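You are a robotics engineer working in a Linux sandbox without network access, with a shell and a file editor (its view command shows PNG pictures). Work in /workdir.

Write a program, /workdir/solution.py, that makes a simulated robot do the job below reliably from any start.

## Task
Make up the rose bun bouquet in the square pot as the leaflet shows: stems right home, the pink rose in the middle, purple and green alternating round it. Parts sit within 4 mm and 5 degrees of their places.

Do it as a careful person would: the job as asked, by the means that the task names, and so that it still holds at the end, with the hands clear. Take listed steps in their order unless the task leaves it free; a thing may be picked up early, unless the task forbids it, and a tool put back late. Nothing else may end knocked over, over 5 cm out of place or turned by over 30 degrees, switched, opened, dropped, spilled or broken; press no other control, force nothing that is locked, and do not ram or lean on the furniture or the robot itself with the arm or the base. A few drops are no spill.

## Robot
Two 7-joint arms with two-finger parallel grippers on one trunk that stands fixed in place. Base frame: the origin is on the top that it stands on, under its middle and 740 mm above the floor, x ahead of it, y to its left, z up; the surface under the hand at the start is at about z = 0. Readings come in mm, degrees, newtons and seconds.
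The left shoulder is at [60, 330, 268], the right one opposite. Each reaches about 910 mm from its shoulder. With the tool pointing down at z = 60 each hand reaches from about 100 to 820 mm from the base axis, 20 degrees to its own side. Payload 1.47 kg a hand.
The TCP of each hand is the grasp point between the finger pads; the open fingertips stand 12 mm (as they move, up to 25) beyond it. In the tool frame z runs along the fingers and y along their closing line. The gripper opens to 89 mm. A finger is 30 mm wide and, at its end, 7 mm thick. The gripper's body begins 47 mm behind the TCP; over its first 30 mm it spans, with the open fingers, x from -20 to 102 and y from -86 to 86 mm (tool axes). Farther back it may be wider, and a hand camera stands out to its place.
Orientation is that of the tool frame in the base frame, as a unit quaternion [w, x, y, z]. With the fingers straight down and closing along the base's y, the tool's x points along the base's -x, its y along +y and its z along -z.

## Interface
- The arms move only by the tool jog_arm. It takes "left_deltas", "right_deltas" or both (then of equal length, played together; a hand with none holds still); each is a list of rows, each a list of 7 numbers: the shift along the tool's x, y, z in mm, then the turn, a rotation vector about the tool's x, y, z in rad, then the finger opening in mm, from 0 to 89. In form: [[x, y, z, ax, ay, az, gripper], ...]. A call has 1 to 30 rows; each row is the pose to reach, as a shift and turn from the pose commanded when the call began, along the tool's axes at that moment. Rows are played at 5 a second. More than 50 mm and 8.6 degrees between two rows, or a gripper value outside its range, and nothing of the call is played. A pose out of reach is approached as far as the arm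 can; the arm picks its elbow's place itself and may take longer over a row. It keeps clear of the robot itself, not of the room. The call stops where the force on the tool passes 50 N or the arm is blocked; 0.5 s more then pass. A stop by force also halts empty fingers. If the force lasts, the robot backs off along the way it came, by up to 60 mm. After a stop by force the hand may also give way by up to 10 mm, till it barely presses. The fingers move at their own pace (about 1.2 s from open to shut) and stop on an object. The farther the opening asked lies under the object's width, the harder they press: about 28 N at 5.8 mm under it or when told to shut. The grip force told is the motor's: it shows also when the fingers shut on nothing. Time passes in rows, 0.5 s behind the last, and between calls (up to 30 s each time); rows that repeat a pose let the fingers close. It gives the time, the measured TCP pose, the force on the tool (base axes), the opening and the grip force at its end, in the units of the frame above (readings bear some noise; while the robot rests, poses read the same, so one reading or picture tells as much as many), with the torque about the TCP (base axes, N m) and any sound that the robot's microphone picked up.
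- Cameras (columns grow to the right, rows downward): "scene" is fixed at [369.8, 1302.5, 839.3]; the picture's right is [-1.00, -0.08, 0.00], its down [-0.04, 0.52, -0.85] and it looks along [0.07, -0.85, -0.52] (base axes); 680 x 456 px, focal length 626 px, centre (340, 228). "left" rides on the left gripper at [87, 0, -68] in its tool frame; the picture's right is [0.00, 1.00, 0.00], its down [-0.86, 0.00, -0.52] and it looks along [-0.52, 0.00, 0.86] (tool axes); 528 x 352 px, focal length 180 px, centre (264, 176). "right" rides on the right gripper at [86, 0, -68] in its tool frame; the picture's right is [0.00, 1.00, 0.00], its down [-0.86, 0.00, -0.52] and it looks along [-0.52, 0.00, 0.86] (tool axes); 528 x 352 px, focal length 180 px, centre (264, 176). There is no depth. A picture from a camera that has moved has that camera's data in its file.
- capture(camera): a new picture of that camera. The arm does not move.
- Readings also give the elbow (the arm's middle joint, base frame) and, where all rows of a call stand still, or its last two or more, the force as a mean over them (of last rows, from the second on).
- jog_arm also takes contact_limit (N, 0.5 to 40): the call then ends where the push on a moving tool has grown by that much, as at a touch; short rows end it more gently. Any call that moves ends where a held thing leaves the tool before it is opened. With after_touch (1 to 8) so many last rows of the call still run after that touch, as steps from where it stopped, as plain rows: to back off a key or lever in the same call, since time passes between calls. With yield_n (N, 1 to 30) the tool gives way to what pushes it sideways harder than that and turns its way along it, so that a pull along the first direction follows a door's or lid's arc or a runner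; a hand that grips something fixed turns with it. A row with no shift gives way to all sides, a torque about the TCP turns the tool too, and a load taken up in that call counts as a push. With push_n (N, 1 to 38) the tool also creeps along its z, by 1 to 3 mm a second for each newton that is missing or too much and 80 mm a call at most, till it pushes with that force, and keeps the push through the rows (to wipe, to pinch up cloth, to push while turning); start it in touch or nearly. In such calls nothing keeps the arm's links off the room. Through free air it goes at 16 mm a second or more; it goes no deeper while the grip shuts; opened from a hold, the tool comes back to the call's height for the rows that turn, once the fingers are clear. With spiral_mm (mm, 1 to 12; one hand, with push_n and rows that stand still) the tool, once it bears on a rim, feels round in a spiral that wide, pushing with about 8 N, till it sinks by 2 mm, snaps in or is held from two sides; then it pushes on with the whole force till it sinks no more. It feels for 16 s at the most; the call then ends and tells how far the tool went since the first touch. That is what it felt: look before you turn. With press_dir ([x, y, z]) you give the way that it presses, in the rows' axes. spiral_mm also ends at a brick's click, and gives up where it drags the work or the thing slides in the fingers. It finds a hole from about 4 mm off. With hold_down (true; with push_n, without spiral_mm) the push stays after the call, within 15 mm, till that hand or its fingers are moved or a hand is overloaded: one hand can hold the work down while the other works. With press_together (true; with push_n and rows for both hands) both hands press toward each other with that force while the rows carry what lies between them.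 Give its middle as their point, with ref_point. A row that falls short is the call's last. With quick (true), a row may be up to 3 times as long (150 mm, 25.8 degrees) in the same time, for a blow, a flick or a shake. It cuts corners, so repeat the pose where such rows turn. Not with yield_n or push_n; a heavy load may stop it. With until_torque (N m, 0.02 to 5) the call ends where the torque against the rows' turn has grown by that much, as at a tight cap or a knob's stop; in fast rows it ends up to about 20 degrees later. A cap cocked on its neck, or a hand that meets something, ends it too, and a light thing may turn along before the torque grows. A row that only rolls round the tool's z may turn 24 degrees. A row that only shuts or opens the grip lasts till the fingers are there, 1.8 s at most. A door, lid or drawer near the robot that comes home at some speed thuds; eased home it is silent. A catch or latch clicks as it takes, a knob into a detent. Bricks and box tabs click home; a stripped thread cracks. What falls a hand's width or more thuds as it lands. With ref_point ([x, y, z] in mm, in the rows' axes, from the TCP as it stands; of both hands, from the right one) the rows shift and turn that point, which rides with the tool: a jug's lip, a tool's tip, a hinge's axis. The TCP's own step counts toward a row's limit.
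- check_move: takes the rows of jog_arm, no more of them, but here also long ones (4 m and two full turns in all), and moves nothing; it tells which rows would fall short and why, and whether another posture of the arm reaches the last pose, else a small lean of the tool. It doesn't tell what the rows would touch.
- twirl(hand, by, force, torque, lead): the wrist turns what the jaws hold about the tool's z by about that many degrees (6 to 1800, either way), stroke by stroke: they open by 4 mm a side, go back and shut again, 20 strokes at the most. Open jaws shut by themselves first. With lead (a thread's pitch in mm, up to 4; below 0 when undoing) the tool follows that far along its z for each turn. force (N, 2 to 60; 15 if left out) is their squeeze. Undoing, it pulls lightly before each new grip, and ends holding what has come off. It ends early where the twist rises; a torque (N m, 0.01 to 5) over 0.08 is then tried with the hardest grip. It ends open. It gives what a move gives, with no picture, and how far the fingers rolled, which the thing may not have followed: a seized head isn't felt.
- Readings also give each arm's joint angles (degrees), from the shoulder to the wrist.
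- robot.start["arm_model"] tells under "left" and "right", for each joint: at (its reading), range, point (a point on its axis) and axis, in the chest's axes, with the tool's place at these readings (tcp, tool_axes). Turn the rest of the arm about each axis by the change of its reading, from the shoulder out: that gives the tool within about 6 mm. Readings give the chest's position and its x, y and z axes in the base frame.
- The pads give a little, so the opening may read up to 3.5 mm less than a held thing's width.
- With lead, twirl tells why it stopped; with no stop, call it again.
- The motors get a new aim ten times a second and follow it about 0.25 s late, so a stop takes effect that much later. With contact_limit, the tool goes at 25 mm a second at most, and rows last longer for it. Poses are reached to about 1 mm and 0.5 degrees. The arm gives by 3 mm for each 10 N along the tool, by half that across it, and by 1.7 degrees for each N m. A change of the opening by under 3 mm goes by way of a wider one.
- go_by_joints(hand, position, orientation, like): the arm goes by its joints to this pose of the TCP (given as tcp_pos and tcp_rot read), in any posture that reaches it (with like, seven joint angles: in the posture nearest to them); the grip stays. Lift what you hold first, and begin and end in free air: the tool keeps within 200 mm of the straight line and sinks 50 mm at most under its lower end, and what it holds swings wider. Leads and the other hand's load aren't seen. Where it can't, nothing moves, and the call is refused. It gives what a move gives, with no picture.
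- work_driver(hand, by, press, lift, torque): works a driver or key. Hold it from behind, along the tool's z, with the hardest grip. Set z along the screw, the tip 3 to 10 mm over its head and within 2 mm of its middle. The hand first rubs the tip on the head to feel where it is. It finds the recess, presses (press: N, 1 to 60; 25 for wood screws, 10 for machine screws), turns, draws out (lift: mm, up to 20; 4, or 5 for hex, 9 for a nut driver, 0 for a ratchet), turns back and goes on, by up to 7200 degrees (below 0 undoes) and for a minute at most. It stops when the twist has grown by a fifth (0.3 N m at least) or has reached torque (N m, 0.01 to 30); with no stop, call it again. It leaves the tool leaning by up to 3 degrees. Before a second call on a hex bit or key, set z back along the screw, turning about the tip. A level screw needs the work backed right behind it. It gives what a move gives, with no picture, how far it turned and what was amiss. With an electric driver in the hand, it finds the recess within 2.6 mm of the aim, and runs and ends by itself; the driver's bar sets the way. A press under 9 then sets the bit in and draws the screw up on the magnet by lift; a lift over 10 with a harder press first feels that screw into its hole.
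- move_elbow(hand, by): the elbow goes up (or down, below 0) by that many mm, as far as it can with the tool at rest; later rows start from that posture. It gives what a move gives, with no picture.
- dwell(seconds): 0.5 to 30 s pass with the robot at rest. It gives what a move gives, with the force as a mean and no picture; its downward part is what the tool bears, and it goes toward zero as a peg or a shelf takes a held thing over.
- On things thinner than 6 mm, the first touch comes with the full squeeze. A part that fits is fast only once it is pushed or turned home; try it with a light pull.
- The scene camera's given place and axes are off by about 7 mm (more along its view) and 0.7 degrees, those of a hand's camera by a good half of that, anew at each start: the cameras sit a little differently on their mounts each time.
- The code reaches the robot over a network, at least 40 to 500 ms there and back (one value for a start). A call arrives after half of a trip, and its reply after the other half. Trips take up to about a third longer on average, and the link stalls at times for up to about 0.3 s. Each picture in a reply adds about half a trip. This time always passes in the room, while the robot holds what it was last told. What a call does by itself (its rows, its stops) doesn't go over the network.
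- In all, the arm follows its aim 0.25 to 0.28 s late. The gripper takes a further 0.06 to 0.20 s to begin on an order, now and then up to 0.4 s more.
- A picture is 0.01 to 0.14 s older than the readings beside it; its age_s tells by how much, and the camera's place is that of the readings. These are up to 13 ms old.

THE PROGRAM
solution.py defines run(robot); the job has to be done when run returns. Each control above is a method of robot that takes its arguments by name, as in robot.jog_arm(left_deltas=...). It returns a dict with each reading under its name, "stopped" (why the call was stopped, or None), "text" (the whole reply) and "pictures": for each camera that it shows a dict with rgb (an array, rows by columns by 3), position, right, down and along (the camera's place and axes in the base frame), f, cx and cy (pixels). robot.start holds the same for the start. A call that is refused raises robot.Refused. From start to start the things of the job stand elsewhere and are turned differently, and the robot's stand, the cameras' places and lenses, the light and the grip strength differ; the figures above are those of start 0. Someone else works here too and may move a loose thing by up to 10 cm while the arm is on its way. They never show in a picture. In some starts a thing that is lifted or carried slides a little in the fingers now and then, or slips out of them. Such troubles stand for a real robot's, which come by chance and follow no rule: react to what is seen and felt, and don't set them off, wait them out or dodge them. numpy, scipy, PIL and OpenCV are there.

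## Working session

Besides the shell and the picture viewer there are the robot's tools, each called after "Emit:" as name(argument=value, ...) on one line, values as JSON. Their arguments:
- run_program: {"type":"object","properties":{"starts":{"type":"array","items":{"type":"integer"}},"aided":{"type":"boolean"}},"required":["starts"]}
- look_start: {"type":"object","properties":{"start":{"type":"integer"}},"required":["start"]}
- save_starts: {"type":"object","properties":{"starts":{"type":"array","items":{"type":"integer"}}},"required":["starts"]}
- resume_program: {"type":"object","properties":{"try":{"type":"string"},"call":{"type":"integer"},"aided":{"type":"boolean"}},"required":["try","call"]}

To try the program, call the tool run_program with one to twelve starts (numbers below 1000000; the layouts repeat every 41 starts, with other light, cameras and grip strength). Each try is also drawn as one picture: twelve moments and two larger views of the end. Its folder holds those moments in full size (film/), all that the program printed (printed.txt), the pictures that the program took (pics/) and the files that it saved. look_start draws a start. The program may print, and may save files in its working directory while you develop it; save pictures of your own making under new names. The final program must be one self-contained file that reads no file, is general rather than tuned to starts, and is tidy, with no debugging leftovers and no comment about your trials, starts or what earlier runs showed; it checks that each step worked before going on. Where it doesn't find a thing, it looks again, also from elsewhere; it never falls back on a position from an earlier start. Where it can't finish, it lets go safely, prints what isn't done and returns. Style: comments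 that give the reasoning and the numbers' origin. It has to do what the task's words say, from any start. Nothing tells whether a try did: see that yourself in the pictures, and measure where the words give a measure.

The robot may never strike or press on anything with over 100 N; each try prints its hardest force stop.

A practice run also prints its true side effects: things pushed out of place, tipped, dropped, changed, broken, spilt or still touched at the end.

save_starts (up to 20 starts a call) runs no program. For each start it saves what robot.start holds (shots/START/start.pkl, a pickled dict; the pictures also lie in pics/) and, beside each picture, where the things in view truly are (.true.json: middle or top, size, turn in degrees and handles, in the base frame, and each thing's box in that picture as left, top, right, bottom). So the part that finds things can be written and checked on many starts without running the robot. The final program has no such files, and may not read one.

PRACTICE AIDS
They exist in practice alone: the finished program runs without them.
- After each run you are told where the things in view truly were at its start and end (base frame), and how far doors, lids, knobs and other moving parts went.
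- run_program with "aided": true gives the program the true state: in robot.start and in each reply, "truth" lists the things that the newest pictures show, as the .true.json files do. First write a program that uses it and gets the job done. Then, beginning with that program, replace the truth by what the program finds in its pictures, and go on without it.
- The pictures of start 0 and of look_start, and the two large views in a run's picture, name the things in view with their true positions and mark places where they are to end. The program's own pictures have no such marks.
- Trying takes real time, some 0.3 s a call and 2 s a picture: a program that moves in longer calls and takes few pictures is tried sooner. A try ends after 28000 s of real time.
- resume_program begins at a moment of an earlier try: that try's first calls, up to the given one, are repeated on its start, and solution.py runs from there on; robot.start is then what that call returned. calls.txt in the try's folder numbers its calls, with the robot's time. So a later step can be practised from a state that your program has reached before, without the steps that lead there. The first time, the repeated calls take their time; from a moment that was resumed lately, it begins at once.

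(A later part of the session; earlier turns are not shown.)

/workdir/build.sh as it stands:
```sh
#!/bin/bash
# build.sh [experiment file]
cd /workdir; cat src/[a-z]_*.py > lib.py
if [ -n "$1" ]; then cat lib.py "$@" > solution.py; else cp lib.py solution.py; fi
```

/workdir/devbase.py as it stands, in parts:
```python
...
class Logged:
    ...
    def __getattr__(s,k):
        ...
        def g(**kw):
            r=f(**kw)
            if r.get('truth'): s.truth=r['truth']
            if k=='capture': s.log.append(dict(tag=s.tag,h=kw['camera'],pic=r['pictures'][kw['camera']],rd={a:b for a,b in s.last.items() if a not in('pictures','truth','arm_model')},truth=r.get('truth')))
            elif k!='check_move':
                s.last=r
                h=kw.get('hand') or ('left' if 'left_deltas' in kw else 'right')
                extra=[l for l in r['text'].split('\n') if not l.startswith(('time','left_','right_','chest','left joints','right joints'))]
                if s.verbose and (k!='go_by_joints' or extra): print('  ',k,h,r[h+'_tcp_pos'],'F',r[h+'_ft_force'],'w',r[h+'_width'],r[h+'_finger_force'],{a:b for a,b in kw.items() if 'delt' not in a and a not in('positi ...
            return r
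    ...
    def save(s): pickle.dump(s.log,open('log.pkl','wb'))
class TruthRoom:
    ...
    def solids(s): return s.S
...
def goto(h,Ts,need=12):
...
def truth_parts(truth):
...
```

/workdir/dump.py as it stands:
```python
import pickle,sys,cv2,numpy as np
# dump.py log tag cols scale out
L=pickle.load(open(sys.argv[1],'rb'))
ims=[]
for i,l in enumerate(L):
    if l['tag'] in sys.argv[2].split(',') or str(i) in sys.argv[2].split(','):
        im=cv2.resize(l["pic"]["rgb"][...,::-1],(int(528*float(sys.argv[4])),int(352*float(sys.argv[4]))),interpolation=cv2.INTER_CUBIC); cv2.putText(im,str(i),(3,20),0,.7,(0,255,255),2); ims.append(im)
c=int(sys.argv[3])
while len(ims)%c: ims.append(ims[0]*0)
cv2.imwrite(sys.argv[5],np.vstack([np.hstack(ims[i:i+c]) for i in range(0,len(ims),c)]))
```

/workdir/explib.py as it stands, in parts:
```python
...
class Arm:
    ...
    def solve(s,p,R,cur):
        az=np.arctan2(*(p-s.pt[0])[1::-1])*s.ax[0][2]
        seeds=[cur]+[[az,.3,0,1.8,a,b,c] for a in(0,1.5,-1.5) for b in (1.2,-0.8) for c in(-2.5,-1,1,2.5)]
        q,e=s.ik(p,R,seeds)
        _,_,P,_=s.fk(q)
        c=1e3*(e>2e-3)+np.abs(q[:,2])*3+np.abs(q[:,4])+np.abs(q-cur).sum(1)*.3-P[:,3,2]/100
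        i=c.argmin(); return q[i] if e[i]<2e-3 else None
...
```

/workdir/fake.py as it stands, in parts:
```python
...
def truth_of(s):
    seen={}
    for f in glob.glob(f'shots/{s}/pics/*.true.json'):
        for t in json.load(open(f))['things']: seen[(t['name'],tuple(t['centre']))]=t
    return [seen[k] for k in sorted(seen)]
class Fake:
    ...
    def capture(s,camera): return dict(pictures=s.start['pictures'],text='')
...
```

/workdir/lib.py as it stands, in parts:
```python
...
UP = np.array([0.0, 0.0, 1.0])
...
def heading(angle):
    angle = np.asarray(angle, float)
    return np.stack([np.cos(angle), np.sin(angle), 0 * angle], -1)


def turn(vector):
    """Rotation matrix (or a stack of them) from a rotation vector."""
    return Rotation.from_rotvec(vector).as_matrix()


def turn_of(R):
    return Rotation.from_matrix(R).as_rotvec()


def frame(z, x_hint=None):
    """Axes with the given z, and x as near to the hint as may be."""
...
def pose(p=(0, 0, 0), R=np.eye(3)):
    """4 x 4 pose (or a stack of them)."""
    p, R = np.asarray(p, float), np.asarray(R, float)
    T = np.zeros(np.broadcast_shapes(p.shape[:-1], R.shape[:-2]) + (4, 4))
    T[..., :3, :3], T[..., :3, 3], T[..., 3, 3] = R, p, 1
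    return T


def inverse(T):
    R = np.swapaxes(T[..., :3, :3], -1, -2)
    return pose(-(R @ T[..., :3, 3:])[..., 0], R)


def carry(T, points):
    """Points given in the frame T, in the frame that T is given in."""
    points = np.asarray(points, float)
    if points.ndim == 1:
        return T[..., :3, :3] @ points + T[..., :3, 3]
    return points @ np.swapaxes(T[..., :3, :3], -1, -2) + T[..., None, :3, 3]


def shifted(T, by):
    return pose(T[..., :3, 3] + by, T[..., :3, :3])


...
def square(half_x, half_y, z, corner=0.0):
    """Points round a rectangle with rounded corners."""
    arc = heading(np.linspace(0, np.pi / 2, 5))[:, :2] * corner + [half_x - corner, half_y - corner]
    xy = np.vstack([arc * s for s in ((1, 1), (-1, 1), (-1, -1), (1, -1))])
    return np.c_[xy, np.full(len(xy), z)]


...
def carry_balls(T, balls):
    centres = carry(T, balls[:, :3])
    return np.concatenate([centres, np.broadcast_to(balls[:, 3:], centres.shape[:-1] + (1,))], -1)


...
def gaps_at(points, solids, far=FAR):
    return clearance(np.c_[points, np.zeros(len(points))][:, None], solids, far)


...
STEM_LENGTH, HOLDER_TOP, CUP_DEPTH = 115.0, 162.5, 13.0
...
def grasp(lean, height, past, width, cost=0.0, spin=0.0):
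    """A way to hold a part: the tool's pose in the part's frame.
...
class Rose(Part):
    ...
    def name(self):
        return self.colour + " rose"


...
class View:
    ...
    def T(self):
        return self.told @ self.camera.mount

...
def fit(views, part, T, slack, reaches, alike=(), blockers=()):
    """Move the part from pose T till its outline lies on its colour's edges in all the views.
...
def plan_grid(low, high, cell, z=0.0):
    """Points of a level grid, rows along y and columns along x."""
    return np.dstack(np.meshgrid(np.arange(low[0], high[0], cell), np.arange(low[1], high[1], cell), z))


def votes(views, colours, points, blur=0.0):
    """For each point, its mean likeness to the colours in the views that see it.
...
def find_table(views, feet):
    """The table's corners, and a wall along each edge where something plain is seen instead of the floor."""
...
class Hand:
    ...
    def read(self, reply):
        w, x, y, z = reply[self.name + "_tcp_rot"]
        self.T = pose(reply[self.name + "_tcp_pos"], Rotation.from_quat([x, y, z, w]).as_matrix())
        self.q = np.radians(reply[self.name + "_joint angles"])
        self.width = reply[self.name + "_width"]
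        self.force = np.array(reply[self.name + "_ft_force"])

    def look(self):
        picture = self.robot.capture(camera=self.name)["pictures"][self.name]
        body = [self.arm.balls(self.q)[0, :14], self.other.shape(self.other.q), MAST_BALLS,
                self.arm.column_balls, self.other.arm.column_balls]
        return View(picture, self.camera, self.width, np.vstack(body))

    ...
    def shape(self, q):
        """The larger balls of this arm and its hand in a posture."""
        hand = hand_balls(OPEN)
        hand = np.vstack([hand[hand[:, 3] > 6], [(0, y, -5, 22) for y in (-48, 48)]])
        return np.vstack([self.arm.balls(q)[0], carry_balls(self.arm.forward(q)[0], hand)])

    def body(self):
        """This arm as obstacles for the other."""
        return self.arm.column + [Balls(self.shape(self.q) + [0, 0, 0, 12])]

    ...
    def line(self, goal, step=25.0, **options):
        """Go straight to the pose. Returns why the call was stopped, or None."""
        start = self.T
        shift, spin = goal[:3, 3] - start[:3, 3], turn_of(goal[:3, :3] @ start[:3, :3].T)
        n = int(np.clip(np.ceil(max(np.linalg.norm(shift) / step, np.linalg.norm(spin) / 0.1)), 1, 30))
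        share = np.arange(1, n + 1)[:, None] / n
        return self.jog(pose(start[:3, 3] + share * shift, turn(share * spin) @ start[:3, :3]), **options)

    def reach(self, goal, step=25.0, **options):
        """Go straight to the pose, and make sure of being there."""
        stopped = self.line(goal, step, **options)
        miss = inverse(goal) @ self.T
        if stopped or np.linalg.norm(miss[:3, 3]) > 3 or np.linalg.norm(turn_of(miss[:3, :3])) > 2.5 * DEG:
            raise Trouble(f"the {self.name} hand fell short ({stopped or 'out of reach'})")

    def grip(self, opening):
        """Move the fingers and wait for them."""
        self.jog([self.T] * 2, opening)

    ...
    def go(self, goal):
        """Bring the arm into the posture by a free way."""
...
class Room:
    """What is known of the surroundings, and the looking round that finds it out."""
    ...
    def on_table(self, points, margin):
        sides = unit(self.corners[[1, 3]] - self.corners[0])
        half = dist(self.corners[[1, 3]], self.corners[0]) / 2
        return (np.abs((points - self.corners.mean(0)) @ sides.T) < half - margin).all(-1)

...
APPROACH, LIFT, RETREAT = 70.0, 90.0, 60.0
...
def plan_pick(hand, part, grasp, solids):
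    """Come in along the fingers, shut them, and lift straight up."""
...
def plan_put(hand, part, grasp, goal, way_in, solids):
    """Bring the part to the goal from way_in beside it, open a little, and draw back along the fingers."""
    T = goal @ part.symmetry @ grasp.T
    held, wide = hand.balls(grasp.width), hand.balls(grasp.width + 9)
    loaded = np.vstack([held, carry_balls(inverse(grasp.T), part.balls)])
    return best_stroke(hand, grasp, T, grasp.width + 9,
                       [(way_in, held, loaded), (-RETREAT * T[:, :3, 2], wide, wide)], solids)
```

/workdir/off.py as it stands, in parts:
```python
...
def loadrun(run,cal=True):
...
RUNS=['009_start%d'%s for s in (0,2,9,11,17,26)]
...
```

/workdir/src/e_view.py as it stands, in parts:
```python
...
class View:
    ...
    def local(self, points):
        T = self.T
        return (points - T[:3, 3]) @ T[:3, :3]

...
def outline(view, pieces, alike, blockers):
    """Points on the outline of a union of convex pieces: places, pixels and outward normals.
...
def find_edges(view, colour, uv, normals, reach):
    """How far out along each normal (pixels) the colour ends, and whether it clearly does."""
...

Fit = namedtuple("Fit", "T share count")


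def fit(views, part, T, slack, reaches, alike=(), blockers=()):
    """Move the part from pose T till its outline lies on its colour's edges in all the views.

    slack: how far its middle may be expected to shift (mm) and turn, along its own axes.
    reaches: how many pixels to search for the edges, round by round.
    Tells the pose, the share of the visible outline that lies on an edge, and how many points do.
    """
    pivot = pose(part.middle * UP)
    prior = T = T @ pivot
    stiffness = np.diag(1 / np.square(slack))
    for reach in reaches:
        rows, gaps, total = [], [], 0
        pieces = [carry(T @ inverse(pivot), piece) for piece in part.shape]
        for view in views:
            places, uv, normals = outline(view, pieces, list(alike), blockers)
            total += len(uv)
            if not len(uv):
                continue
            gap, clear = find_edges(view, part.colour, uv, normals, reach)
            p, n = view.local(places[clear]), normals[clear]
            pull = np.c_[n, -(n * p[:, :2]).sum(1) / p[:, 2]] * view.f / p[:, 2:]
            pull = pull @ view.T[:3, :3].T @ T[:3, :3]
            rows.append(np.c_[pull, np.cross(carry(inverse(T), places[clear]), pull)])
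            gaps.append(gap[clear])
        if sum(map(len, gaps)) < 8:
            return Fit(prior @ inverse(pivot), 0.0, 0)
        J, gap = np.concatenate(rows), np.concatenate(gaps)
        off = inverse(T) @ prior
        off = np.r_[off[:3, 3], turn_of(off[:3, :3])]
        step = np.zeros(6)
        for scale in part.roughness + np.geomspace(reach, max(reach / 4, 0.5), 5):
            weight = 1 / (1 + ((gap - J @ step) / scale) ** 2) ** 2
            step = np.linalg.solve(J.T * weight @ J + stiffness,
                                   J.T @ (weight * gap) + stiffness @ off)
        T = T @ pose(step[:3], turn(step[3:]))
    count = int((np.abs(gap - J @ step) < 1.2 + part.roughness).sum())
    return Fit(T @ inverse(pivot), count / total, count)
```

```bash
cd /workdir; cat > x4.py <<'E'
def show(R,*names):
    R.capture(camera='scene')
    for t in R.truth:
        if any(n in t['name'] for n in names): print('     T',t['name'],t['centre'],t['yaw'],t['tilt'])
def run(robot):
    R=Logged(robot,False); room=Room(R); L,G=room.hands
    parts,fix,room.walls=truth_parts(robot.start['truth'])
    def setS(but): room.things=fix+[x for p in parts if p is not but for x in p.solids()]
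    setS(None)
    goto(G,pose([200,-520,400],frame(-UP,heading(2.5))))
    H=[p for p in parts if p.name=='holder'][0]; pot=[p for p in parts if p.name=='pot'][0]
    def S(h): return room.solids()+h.other.body()
    def pick(h,part,g,steps=()):
        setS(part); k=plan_pick(h,part,g,S(h)); print(part.name,'pick',k.cost); setS(None)
        h.grip(k.opening); h.go(k.q); R.tag='pre'; h.look(); h.reach(k.T,10); R.tag='at'; h.look()
        for w in steps: h.grip(w); R.dwell(seconds=.5); print('   ask',w,h.width,R.last[h.name+'_finger_force'],h.force)
        h.reach(shifted(k.T,UP*LIFT),15); R.tag='held'; h.look(); print('   lifted',h.width,R.last[h.name+'_finger_force'],R.dwell(seconds=2)[h.name+'_ft_force'])
        h.load=carry_balls(inverse(g.T),part.balls); setS(part); return k
    def put(h,part,g,goal,fix_fit=False):
        k=plan_put(h,part,g,goal,part.entry*goal[:3,2],S(h)); print(part.name,'put',k.cost)
        h.go(k.q); ax=goal[:3,2]; R.tag='entry'; h.look()
        d=45 if part.name in('stem','holder') else 22
        h.reach(shifted(k.T,ax*d)); R.tag='over'; h.look()
        s=h.line(shifted(k.T,-ax*8),3,contact_limit=4); print('   ',s,(h.T[:3,3]-k.T[:3,3])@goal[:3,:3],h.force); R.tag='in'; h.look()
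        h.grip(k.opening); h.load=None; h.line(shifted(h.T,-RETREAT*h.T[:3,2]),12); R.tag='out'; h.look(); part.T=goal; setS(None)
    pink=[p for p in parts if p.colour=='pink'][0]
    g=grasp(0,20,3,42); pick(L,pink,g,(52,49,46,43,40)); put(L,pink,g,H.T@pose(UP*(HOLDER_TOP-CUP_DEPTH))); show(R,'pink','holder')
    pu=[p for p in parts if p.colour=='purple']
    for p,tipz in zip(pu,(26,8)):
        g=grasp(0,tipz,0,42); T0=p.T; pick(L,p,g,(52,49,46,43,40,37,34)if tipz>20 else (52,49,46,43,40,0)); put(L,p,g,T0)
    show(R,'purple')
    st=sorted([p for p in parts if p.name=='stem'],key=lambda p:p.T[0,3])
    for p,g in ((st[0],grasp(35,108.5,11,54)),(st[1],grasp(80,58,7,6.5))):
        try:
            T0=p.T; pick(L,p,g,(0,)); v=L.look(); f=fit([v],p,L.T@inverse(g.T),(3,3,3,.1,.1,.001),(10,6,4,2,2)); print(f.share,f.count,g.T@inverse(L.T)@f.T)
            s=L.line(shifted(L.T,-UP*(LIFT+6)),4,contact_limit=4); print(s,L.T[2,3]); L.grip(g.width+14); L.load=None; L.line(shifted(L.T,-RETREAT*L.T[:3,2])); setS(None)
        except Exception as e: print('ERR',e)
    show(R,'cupped')
    R.save()
E
./build.sh devbase.py x4.py
```

```text
(no output)
```

Emit:
run_program(starts=[0], aided=true)

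```text
start 0: the program ran to its end; ended at 130 s after 110 calls; force stops 0; side effects: none; picture: runs/010_start0/film.png
truly, at the start (base frame, mm): square gift pot middle [346.0, 177.0, 44.0], turned 163.0 degrees; stem holder middle [498.0, 368.0, 82.0], turned -129.0 degrees; pink steamed rose middle [240.0, -54.0, 29.0], turned -129.0 degrees; cupped stem middle [774.0, 354.0, 15.0], turned 153.0 degrees; purple steamed rose middle [208.0, 25.0, 29.0], turned 84.0 degrees; cupped stem middle [792.0, 177.0, 15.0], turned 39.0 degrees; green steamed rose middle [117.0, -48.0, 25.0], turned 58.0 degrees; cupped stem middle [655.0, 148.0, 15.0], turned -13.0 degrees; purple steamed rose middle [335.0, -37.0, 29.0], turned -37.0 degrees; cupped stem middle [558.0, 29.0, 15.0], turned 42.0 degrees; green steamed rose middle [229.0, -142.0, 29.0], turned 81.0 degrees; leaflet middle [437.0, -232.0, 133.0], turned -127.0 degrees; stem rack middle [624.0, 249.0, 20.0], turned -145.0 degrees; bun board middle [240.0, -54.0, 4.0], turned -129.0 degrees
truly, at the end (base frame, mm): square gift pot middle [346.0, 177.0, 44.0], turned 163.0 degrees; stem holder middle [498.0, 368.0, 82.0], turned -129.0 degrees; pink steamed rose middle [500.0, 368.0, 171.0], turned 21.0 degrees; cupped stem middle [774.0, 354.0, 15.0], turned 153.0 degrees; purple steamed rose middle [207.0, 25.0, 29.0], turned 83.0 degrees; cupped stem middle [792.0, 177.0, 15.0], turned 39.0 degrees; green steamed rose middle [117.0, -48.0, 25.0], turned 58.0 degrees; cupped stem middle [653.0, 146.0, 15.0], turned -12.0 degrees; purple steamed rose middle [335.0, -37.0, 29.0], turned -37.0 degrees; cupped stem middle [558.0, 29.0, 15.0], turned 42.0 degrees; green steamed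 rose middle [229.0, -142.0, 29.0], turned 81.0 degrees; stem rack middle [624.0, 249.0, 20.0], turned -145.0 degrees; ball of twine middle [225.0, -508.0, 35.0], turned -135.0 degrees; pot of basil middle [1045.0, 341.0, 125.0], turned -135.0 degrees; leaflet middle [437.0, -232.0, 133.0], turned -127.0 degrees
ht arm was refused: it found no way there; nothing moved
pink rose pick 2.332280476215783
   ask 52 52.2 0.1 [ 0.2 -0.6 -0.3]
   ask 49 48.8 0.1 [ 0.  -0.3 -0.8]
   ask 46 46.8 2.5 [0.8 0.3 0.6]
   ask 43 46.8 15.7 [-0.1  0.   0.6]
   ask 40 46.8 27.3 [ 0.4  0.5 -0.2]
   lifted 46.8 26.9 [0.0, -0.5, -1.1]
pink rose put 4.099235252870773
    stopped in row 9 (left hand): the force on the tool changed by as much as was asked; the commanded pose now lies on the row's line, as far along as the tool got [-0.54  0.98  1.53] [-0.3  1.   1.8]
     T stem holder [498.0, 368.0, 82.0] -129.0 0
     T pink steamed rose [500.0, 368.0, 171.0] 21.0 0
purple rose pick 2.3238383188152123
   ask 52 52.3 0.1 [-0.5 -0.7 -0.5]
   ask 49 48.8 0.0 [-0.1  0.  -0.1]
   ask 46 46.1 0.8 [ 0.1  0.8 -1.3]
   ask 43 46.1 11.2 [-0.4  1.2  0.6]
   ask 40 46.1 21.6 [ 0.4  0.  -0.3]
   ask 37 46.1 27.6 [0.6 0.1 0.9]
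   ask 34 46.1 27.2 [ 0.1 -0.3  0.7]
   lifted 46.1 27.8 [0.0, 0.7, 0.1]
purple rose put 2.257141826953567
    stopped in row 10 (left hand): the force on the tool changed by as much as was asked; the commanded pose now lies on the row's line, as far along as the tool got [-0.22  1.18  0.53] [0.  0.7 2. ]
purple rose pick 2.3072948273057814
   ask 52 51.6 0.0 [0.  0.3 0.7]
   ask 49 48.3 0.2 [-0.9 -1.   0.2]
   ask 46 46.9 2.3 [0.3 0.  0.9]
   ask 43 46.9 14.4 [ 0.8 -0.5  0. ]
   ask 40 46.9 27.1 [-0.8 -0.4 -0.1]
   ask 0 46.9 26.7 [-0.3  0.4 -0.6]
   lifted 46.9 27.5 [-0.5, 0.9, -0.4]
purple rose put 2.275680455902521
    stopped in row 9 (left hand): the force on the tool changed by as much as was asked; the commanded pose now lies on the row's line, as far along as the tool got [ 0.46 -0.28  1.33] [0.1 0.3 1. ]
     T purple steamed rose [207.0, 25.0, 29.0] 83.0 0
     T purple steamed rose [335.0, -37.0, 29.0] -37.0 0
stem pick inf
ERR unsupported operand type(s) for -: 'NoneType' and 'float'
stem pick 2.5510051252776784
   ask 0 7.2 27.6 [-0.3  0.3  0.1]
   lifted 7.2 27.9 [-1.2, -0.8, 0.3]
0.9770114942528736 85 [[ 1.    0.    0.   -0.56]
 [-0.    1.    0.02  2.69]
 [-0.   -0.02  1.    1.34]
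 [ 0.    0.    0.    1.  ]]
stopped in row 24 (left hand): the force on the tool changed by as much as was asked; the commanded pose now lies on the row's line, as far along as the tool got 32.8
     T cupped stem [774.0, 354.0, 15.0] 153.0 78
     T cupped stem [792.0, 177.0, 15.0] 39.0 78
     T cupped stem [653.0, 146.0, 15.0] -12.0 78
     T cupped stem [558.0, 29.0, 15.0] 42.0 78
```

```bash
cd /workdir; head -c 300 runs/010_start0/printed.txt; python3 dump.py runs/010_start0/log.pkl 0,1,2,3,4,5,6,9,23,24,25,26 3 0.8 v/a.png; head -8 runs/010_start0/calls.txt | cut -c1-300
```

```text
a move of the right arm was refused: it found no way there; nothing moved
a move of the right arm was refused: it found no way there; nothing moved
pink rose pick 2.332280476215783
   ask 52 52.2 0.1 [ 0.2 -0.6 -0.3]
   ask 49 48.8 0.1 [ 0.  -0.3 -0.8]
   ask 46 46.8 2.5 [0.8 0.3 0.6]
   ask 43 46.81 2.5 s go_by_joints
2 4.0 s go_by_joints
3 5.7 s jog_arm
4 7.4 s go_by_joints
5 7.5 s capture
6 9.6 s jog_arm
7 9.7 s capture
8 11.2 s jog_arm
```

View /workdir/v/a.png

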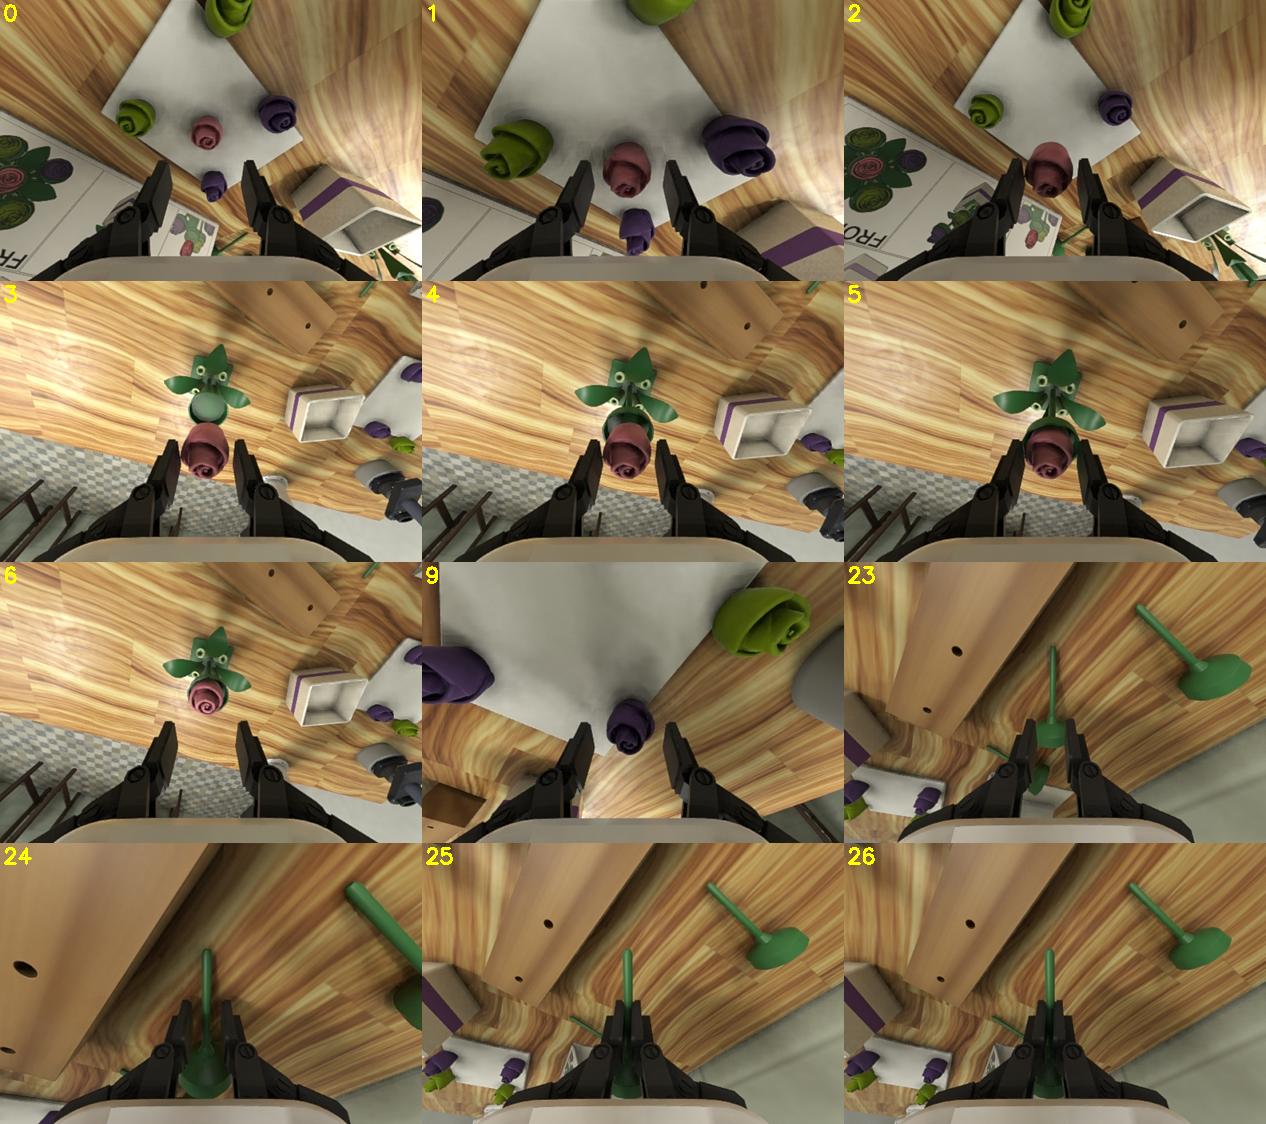

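```bash
cd /workdir; python3 - <<'E'
s=open('src/e_view.py').read()
i=s.index('Fit = namedtuple')
s=s[:i]+'''Fit = namedtuple("Fit", "T share count")


def fit(views, part, slack, axes, reaches, alike=(), blockers=()):
    """Move the part till its outline lies on its colour's edges in all the views.

    slack: how far its middle may be expected to shift (mm) and turn, along the given axes.
    reaches: how many pixels to search for the edges, round by round.
    Tells the pose, the share of the visible outline that lies on an edge, and how many points do.
    """
    prior = T = pose(part.centre, axes)
    within = inverse(T) @ part.T
    stiffness = np.diag(1 / np.square(slack))
    for reach in reaches:
        rows, gaps, total = [], [], 0
        pieces = [carry(T @ within, piece) for piece in part.shape]
        for view in views:
            places, uv, normals = outline(view, pieces, list(alike), blockers)
            total += len(uv)
            if not len(uv):
                continue
            gap, clear = find_edges(view, part.colour, uv, normals, reach)
            p, n = view.local(places[clear]), normals[clear]
            pull = np.c_[n, -(n * p[:, :2]).sum(1) / p[:, 2]] * view.f / p[:, 2:]
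            pull = pull @ view.T[:3, :3].T @ T[:3, :3]
            rows.append(np.c_[pull, np.cross(carry(inverse(T), places[clear]), pull)])
            gaps.append(gap[clear])
        if sum(map(len, gaps)) < 8:
            return Fit(part.T, 0.0, 0)
        J, gap = np.concatenate(rows), np.concatenate(gaps)
        off = inverse(T) @ prior
        off = np.r_[off[:3, 3], turn_of(off[:3, :3])]
        step = np.zeros(6)
        for scale in part.roughness + np.geomspace(reach, max(reach / 4, 0.5), 5):
            # Neighbouring points err alike, so it takes several to count as one reading.
            weight = 1 / (1 + ((gap - J @ step) / scale) ** 2) ** 2 / (2 + 6 * part.roughness)
            step = np.linalg.solve(J.T * weight @ J + stiffness,
                                   J.T @ (weight * gap) + stiffness @ off)
        T = T @ pose(step[:3], turn(step[3:]))
    count = int((np.abs(gap - J @ step) < 1.2 + part.roughness).sum())
    return Fit(T @ within, count / total, count)

'''
open('src/e_view.py','w').write(s)
E
./build.sh
cat > t3.py <<'E'
from fake import *
ims=[]
for r in RUNS:
    s=int(r.split('start')[1]); V=loadrun(r); corners,w=find_table(V,feet); t0=time.time()
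    room=Room.__new__(Room); room.corners=corners
    g=plan_grid(corners.min(0),corners.max(0),10); G=g[None]+np.arange(10,310,10)[:,None,None,None]*UP
    m=np.broadcast_to(room.on_table(g,0),G.shape[:3]); cols=['stem','green','pink','purple']
    out=np.zeros((5,)+G.shape[:3]); out[:,m]=votes(V,cols,G[m]); t1=time.time()-t0
    parts,fix,_=truth_parts(truth_of(s)); print(r,round(t1,1))
    for c,vol in zip(cols,out):
        vol=ndimage.uniform_filter(vol*(out[4]>=3),(2,3,3)); pk=(vol==ndimage.maximum_filter(vol,5))&(vol>.3)
        P=G[pk]; sc=vol[pk]; o=np.argsort(-sc); L=[]
        for k in o:
            d=[(gaps_at(P[k][None],p.solids())[0],p.name[:3]) for p in parts]+[(gaps_at(P[k][None],[f])[0],'leaf' if isinstance(f,Convex) else 'fix') for f in fix]
            L.append(f"{min(d)[1] if min(d)[0]<15 else '?'}:{sc[k]:.2f}@{P[k][2]:.0f}")
        print('  ',c,len(L),' '.join(L[:18]))
E
python3 t3.py
```

```text
009_start0 0.7
   stem 30 ?:1.00@50 ?:1.00@70 ?:0.98@150 ?:0.98@130 ste:0.95@30 hol:0.92@160 hol:0.88@10 ste:0.87@30 ?:0.87@200 hol:0.86@80 hol:0.82@80 ste:0.80@30 ste:0.79@40 hol:0.77@10 hol:0.69@90 hol:0.69@10 hol:0.63@100 leaf:0.56@30
   green 2 gre:1.00@20 gre:0.95@30
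   pink 3 pin:0.98@30 leaf:0.45@60 leaf:0.37@60
   purple 2 pur:0.98@30 pur:0.94@30
009_start2 0.5
   stem 35 ?:0.99@180 ?:0.99@170 hol:0.99@160 ?:0.99@130 ?:0.98@70 ?:0.95@70 ste:0.91@10 ?:0.88@10 ste:0.88@30 hol:0.86@10 hol:0.86@10 hol:0.86@90 hol:0.85@10 ste:0.85@30 ste:0.84@30 hol:0.84@90 hol:0.83@10 hol:0.83@80
   green 2 gre:0.99@20 gre:0.93@30
   pink 3 pin:0.98@30 ?:0.51@60 ?:0.37@60
   purple 2 pur:0.98@30 pur:0.80@30
009_start9 0.5
   stem 29 ?:0.98@120 ?:0.98@140 ?:0.97@110 ?:0.97@180 ?:0.95@40 ste:0.94@120 ste:0.93@120 hol:0.93@160 ste:0.84@30 hol:0.80@90 hol:0.80@90 ste:0.79@30 hol:0.77@10 hol:0.76@10 ?:0.75@70 hol:0.74@100 ?:0.67@10 hol:0.61@100
   green 2 gre:0.98@30 gre:0.97@20
   pink 1 pin:0.99@30
   purple 2 pur:0.96@30 pur:0.95@30
009_start11 0.5
   stem 26 ?:1.00@40 ?:0.97@150 ste:0.96@110 ste:0.96@60 hol:0.95@160 ?:0.95@100 ?:0.94@140 ?:0.93@110 ste:0.88@30 hol:0.87@10 hol:0.85@90 hol:0.85@10 ste:0.78@30 ?:0.77@10 hol:0.76@90 hol:0.75@90 hol:0.74@80 leaf:0.59@30
   green 2 gre:0.98@20 gre:0.98@30
   pink 4 pin:0.99@30 leaf:0.50@60 leaf:0.32@110 leaf:0.32@60
   purple 2 pur:0.97@30 pur:0.96@10
009_start17 0.5
   stem 38 ?:0.99@60 ?:0.98@180 ?:0.98@10 ?:0.98@160 ?:0.98@80 ?:0.97@150 ?:0.97@10 ?:0.97@160 ?:0.97@110 hol:0.96@160 ?:0.96@120 ste:0.94@30 ste:0.94@30 ?:0.89@80 ste:0.88@30 ste:0.87@40 hol:0.84@10 hol:0.78@10
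   green 2 gre:0.91@30 gre:0.89@20
   pink 3 pin:1.00@30 leaf:0.40@50 leaf:0.32@60
   purple 2 pur:0.96@30 pur:0.94@20
009_start26 0.5
   stem 43 ?:1.00@40 ?:1.00@60 ?:1.00@60 ?:1.00@50 ?:1.00@70 ?:1.00@150 ste:1.00@120 ?:0.99@110 ?:0.99@120 ste:0.99@120 ?:0.98@200 hol:0.95@160 ste:0.91@40 hol:0.87@10 hol:0.87@10 ste:0.87@30 ?:0.82@50 hol:0.81@90
   green 2 gre:0.96@30 gre:0.95@30
   pink 3 pin:0.98@30 leaf:0.44@60 leaf:0.42@60
   purple 3 pur:0.99@30 pur:0.93@20 leaf:0.30@220
```

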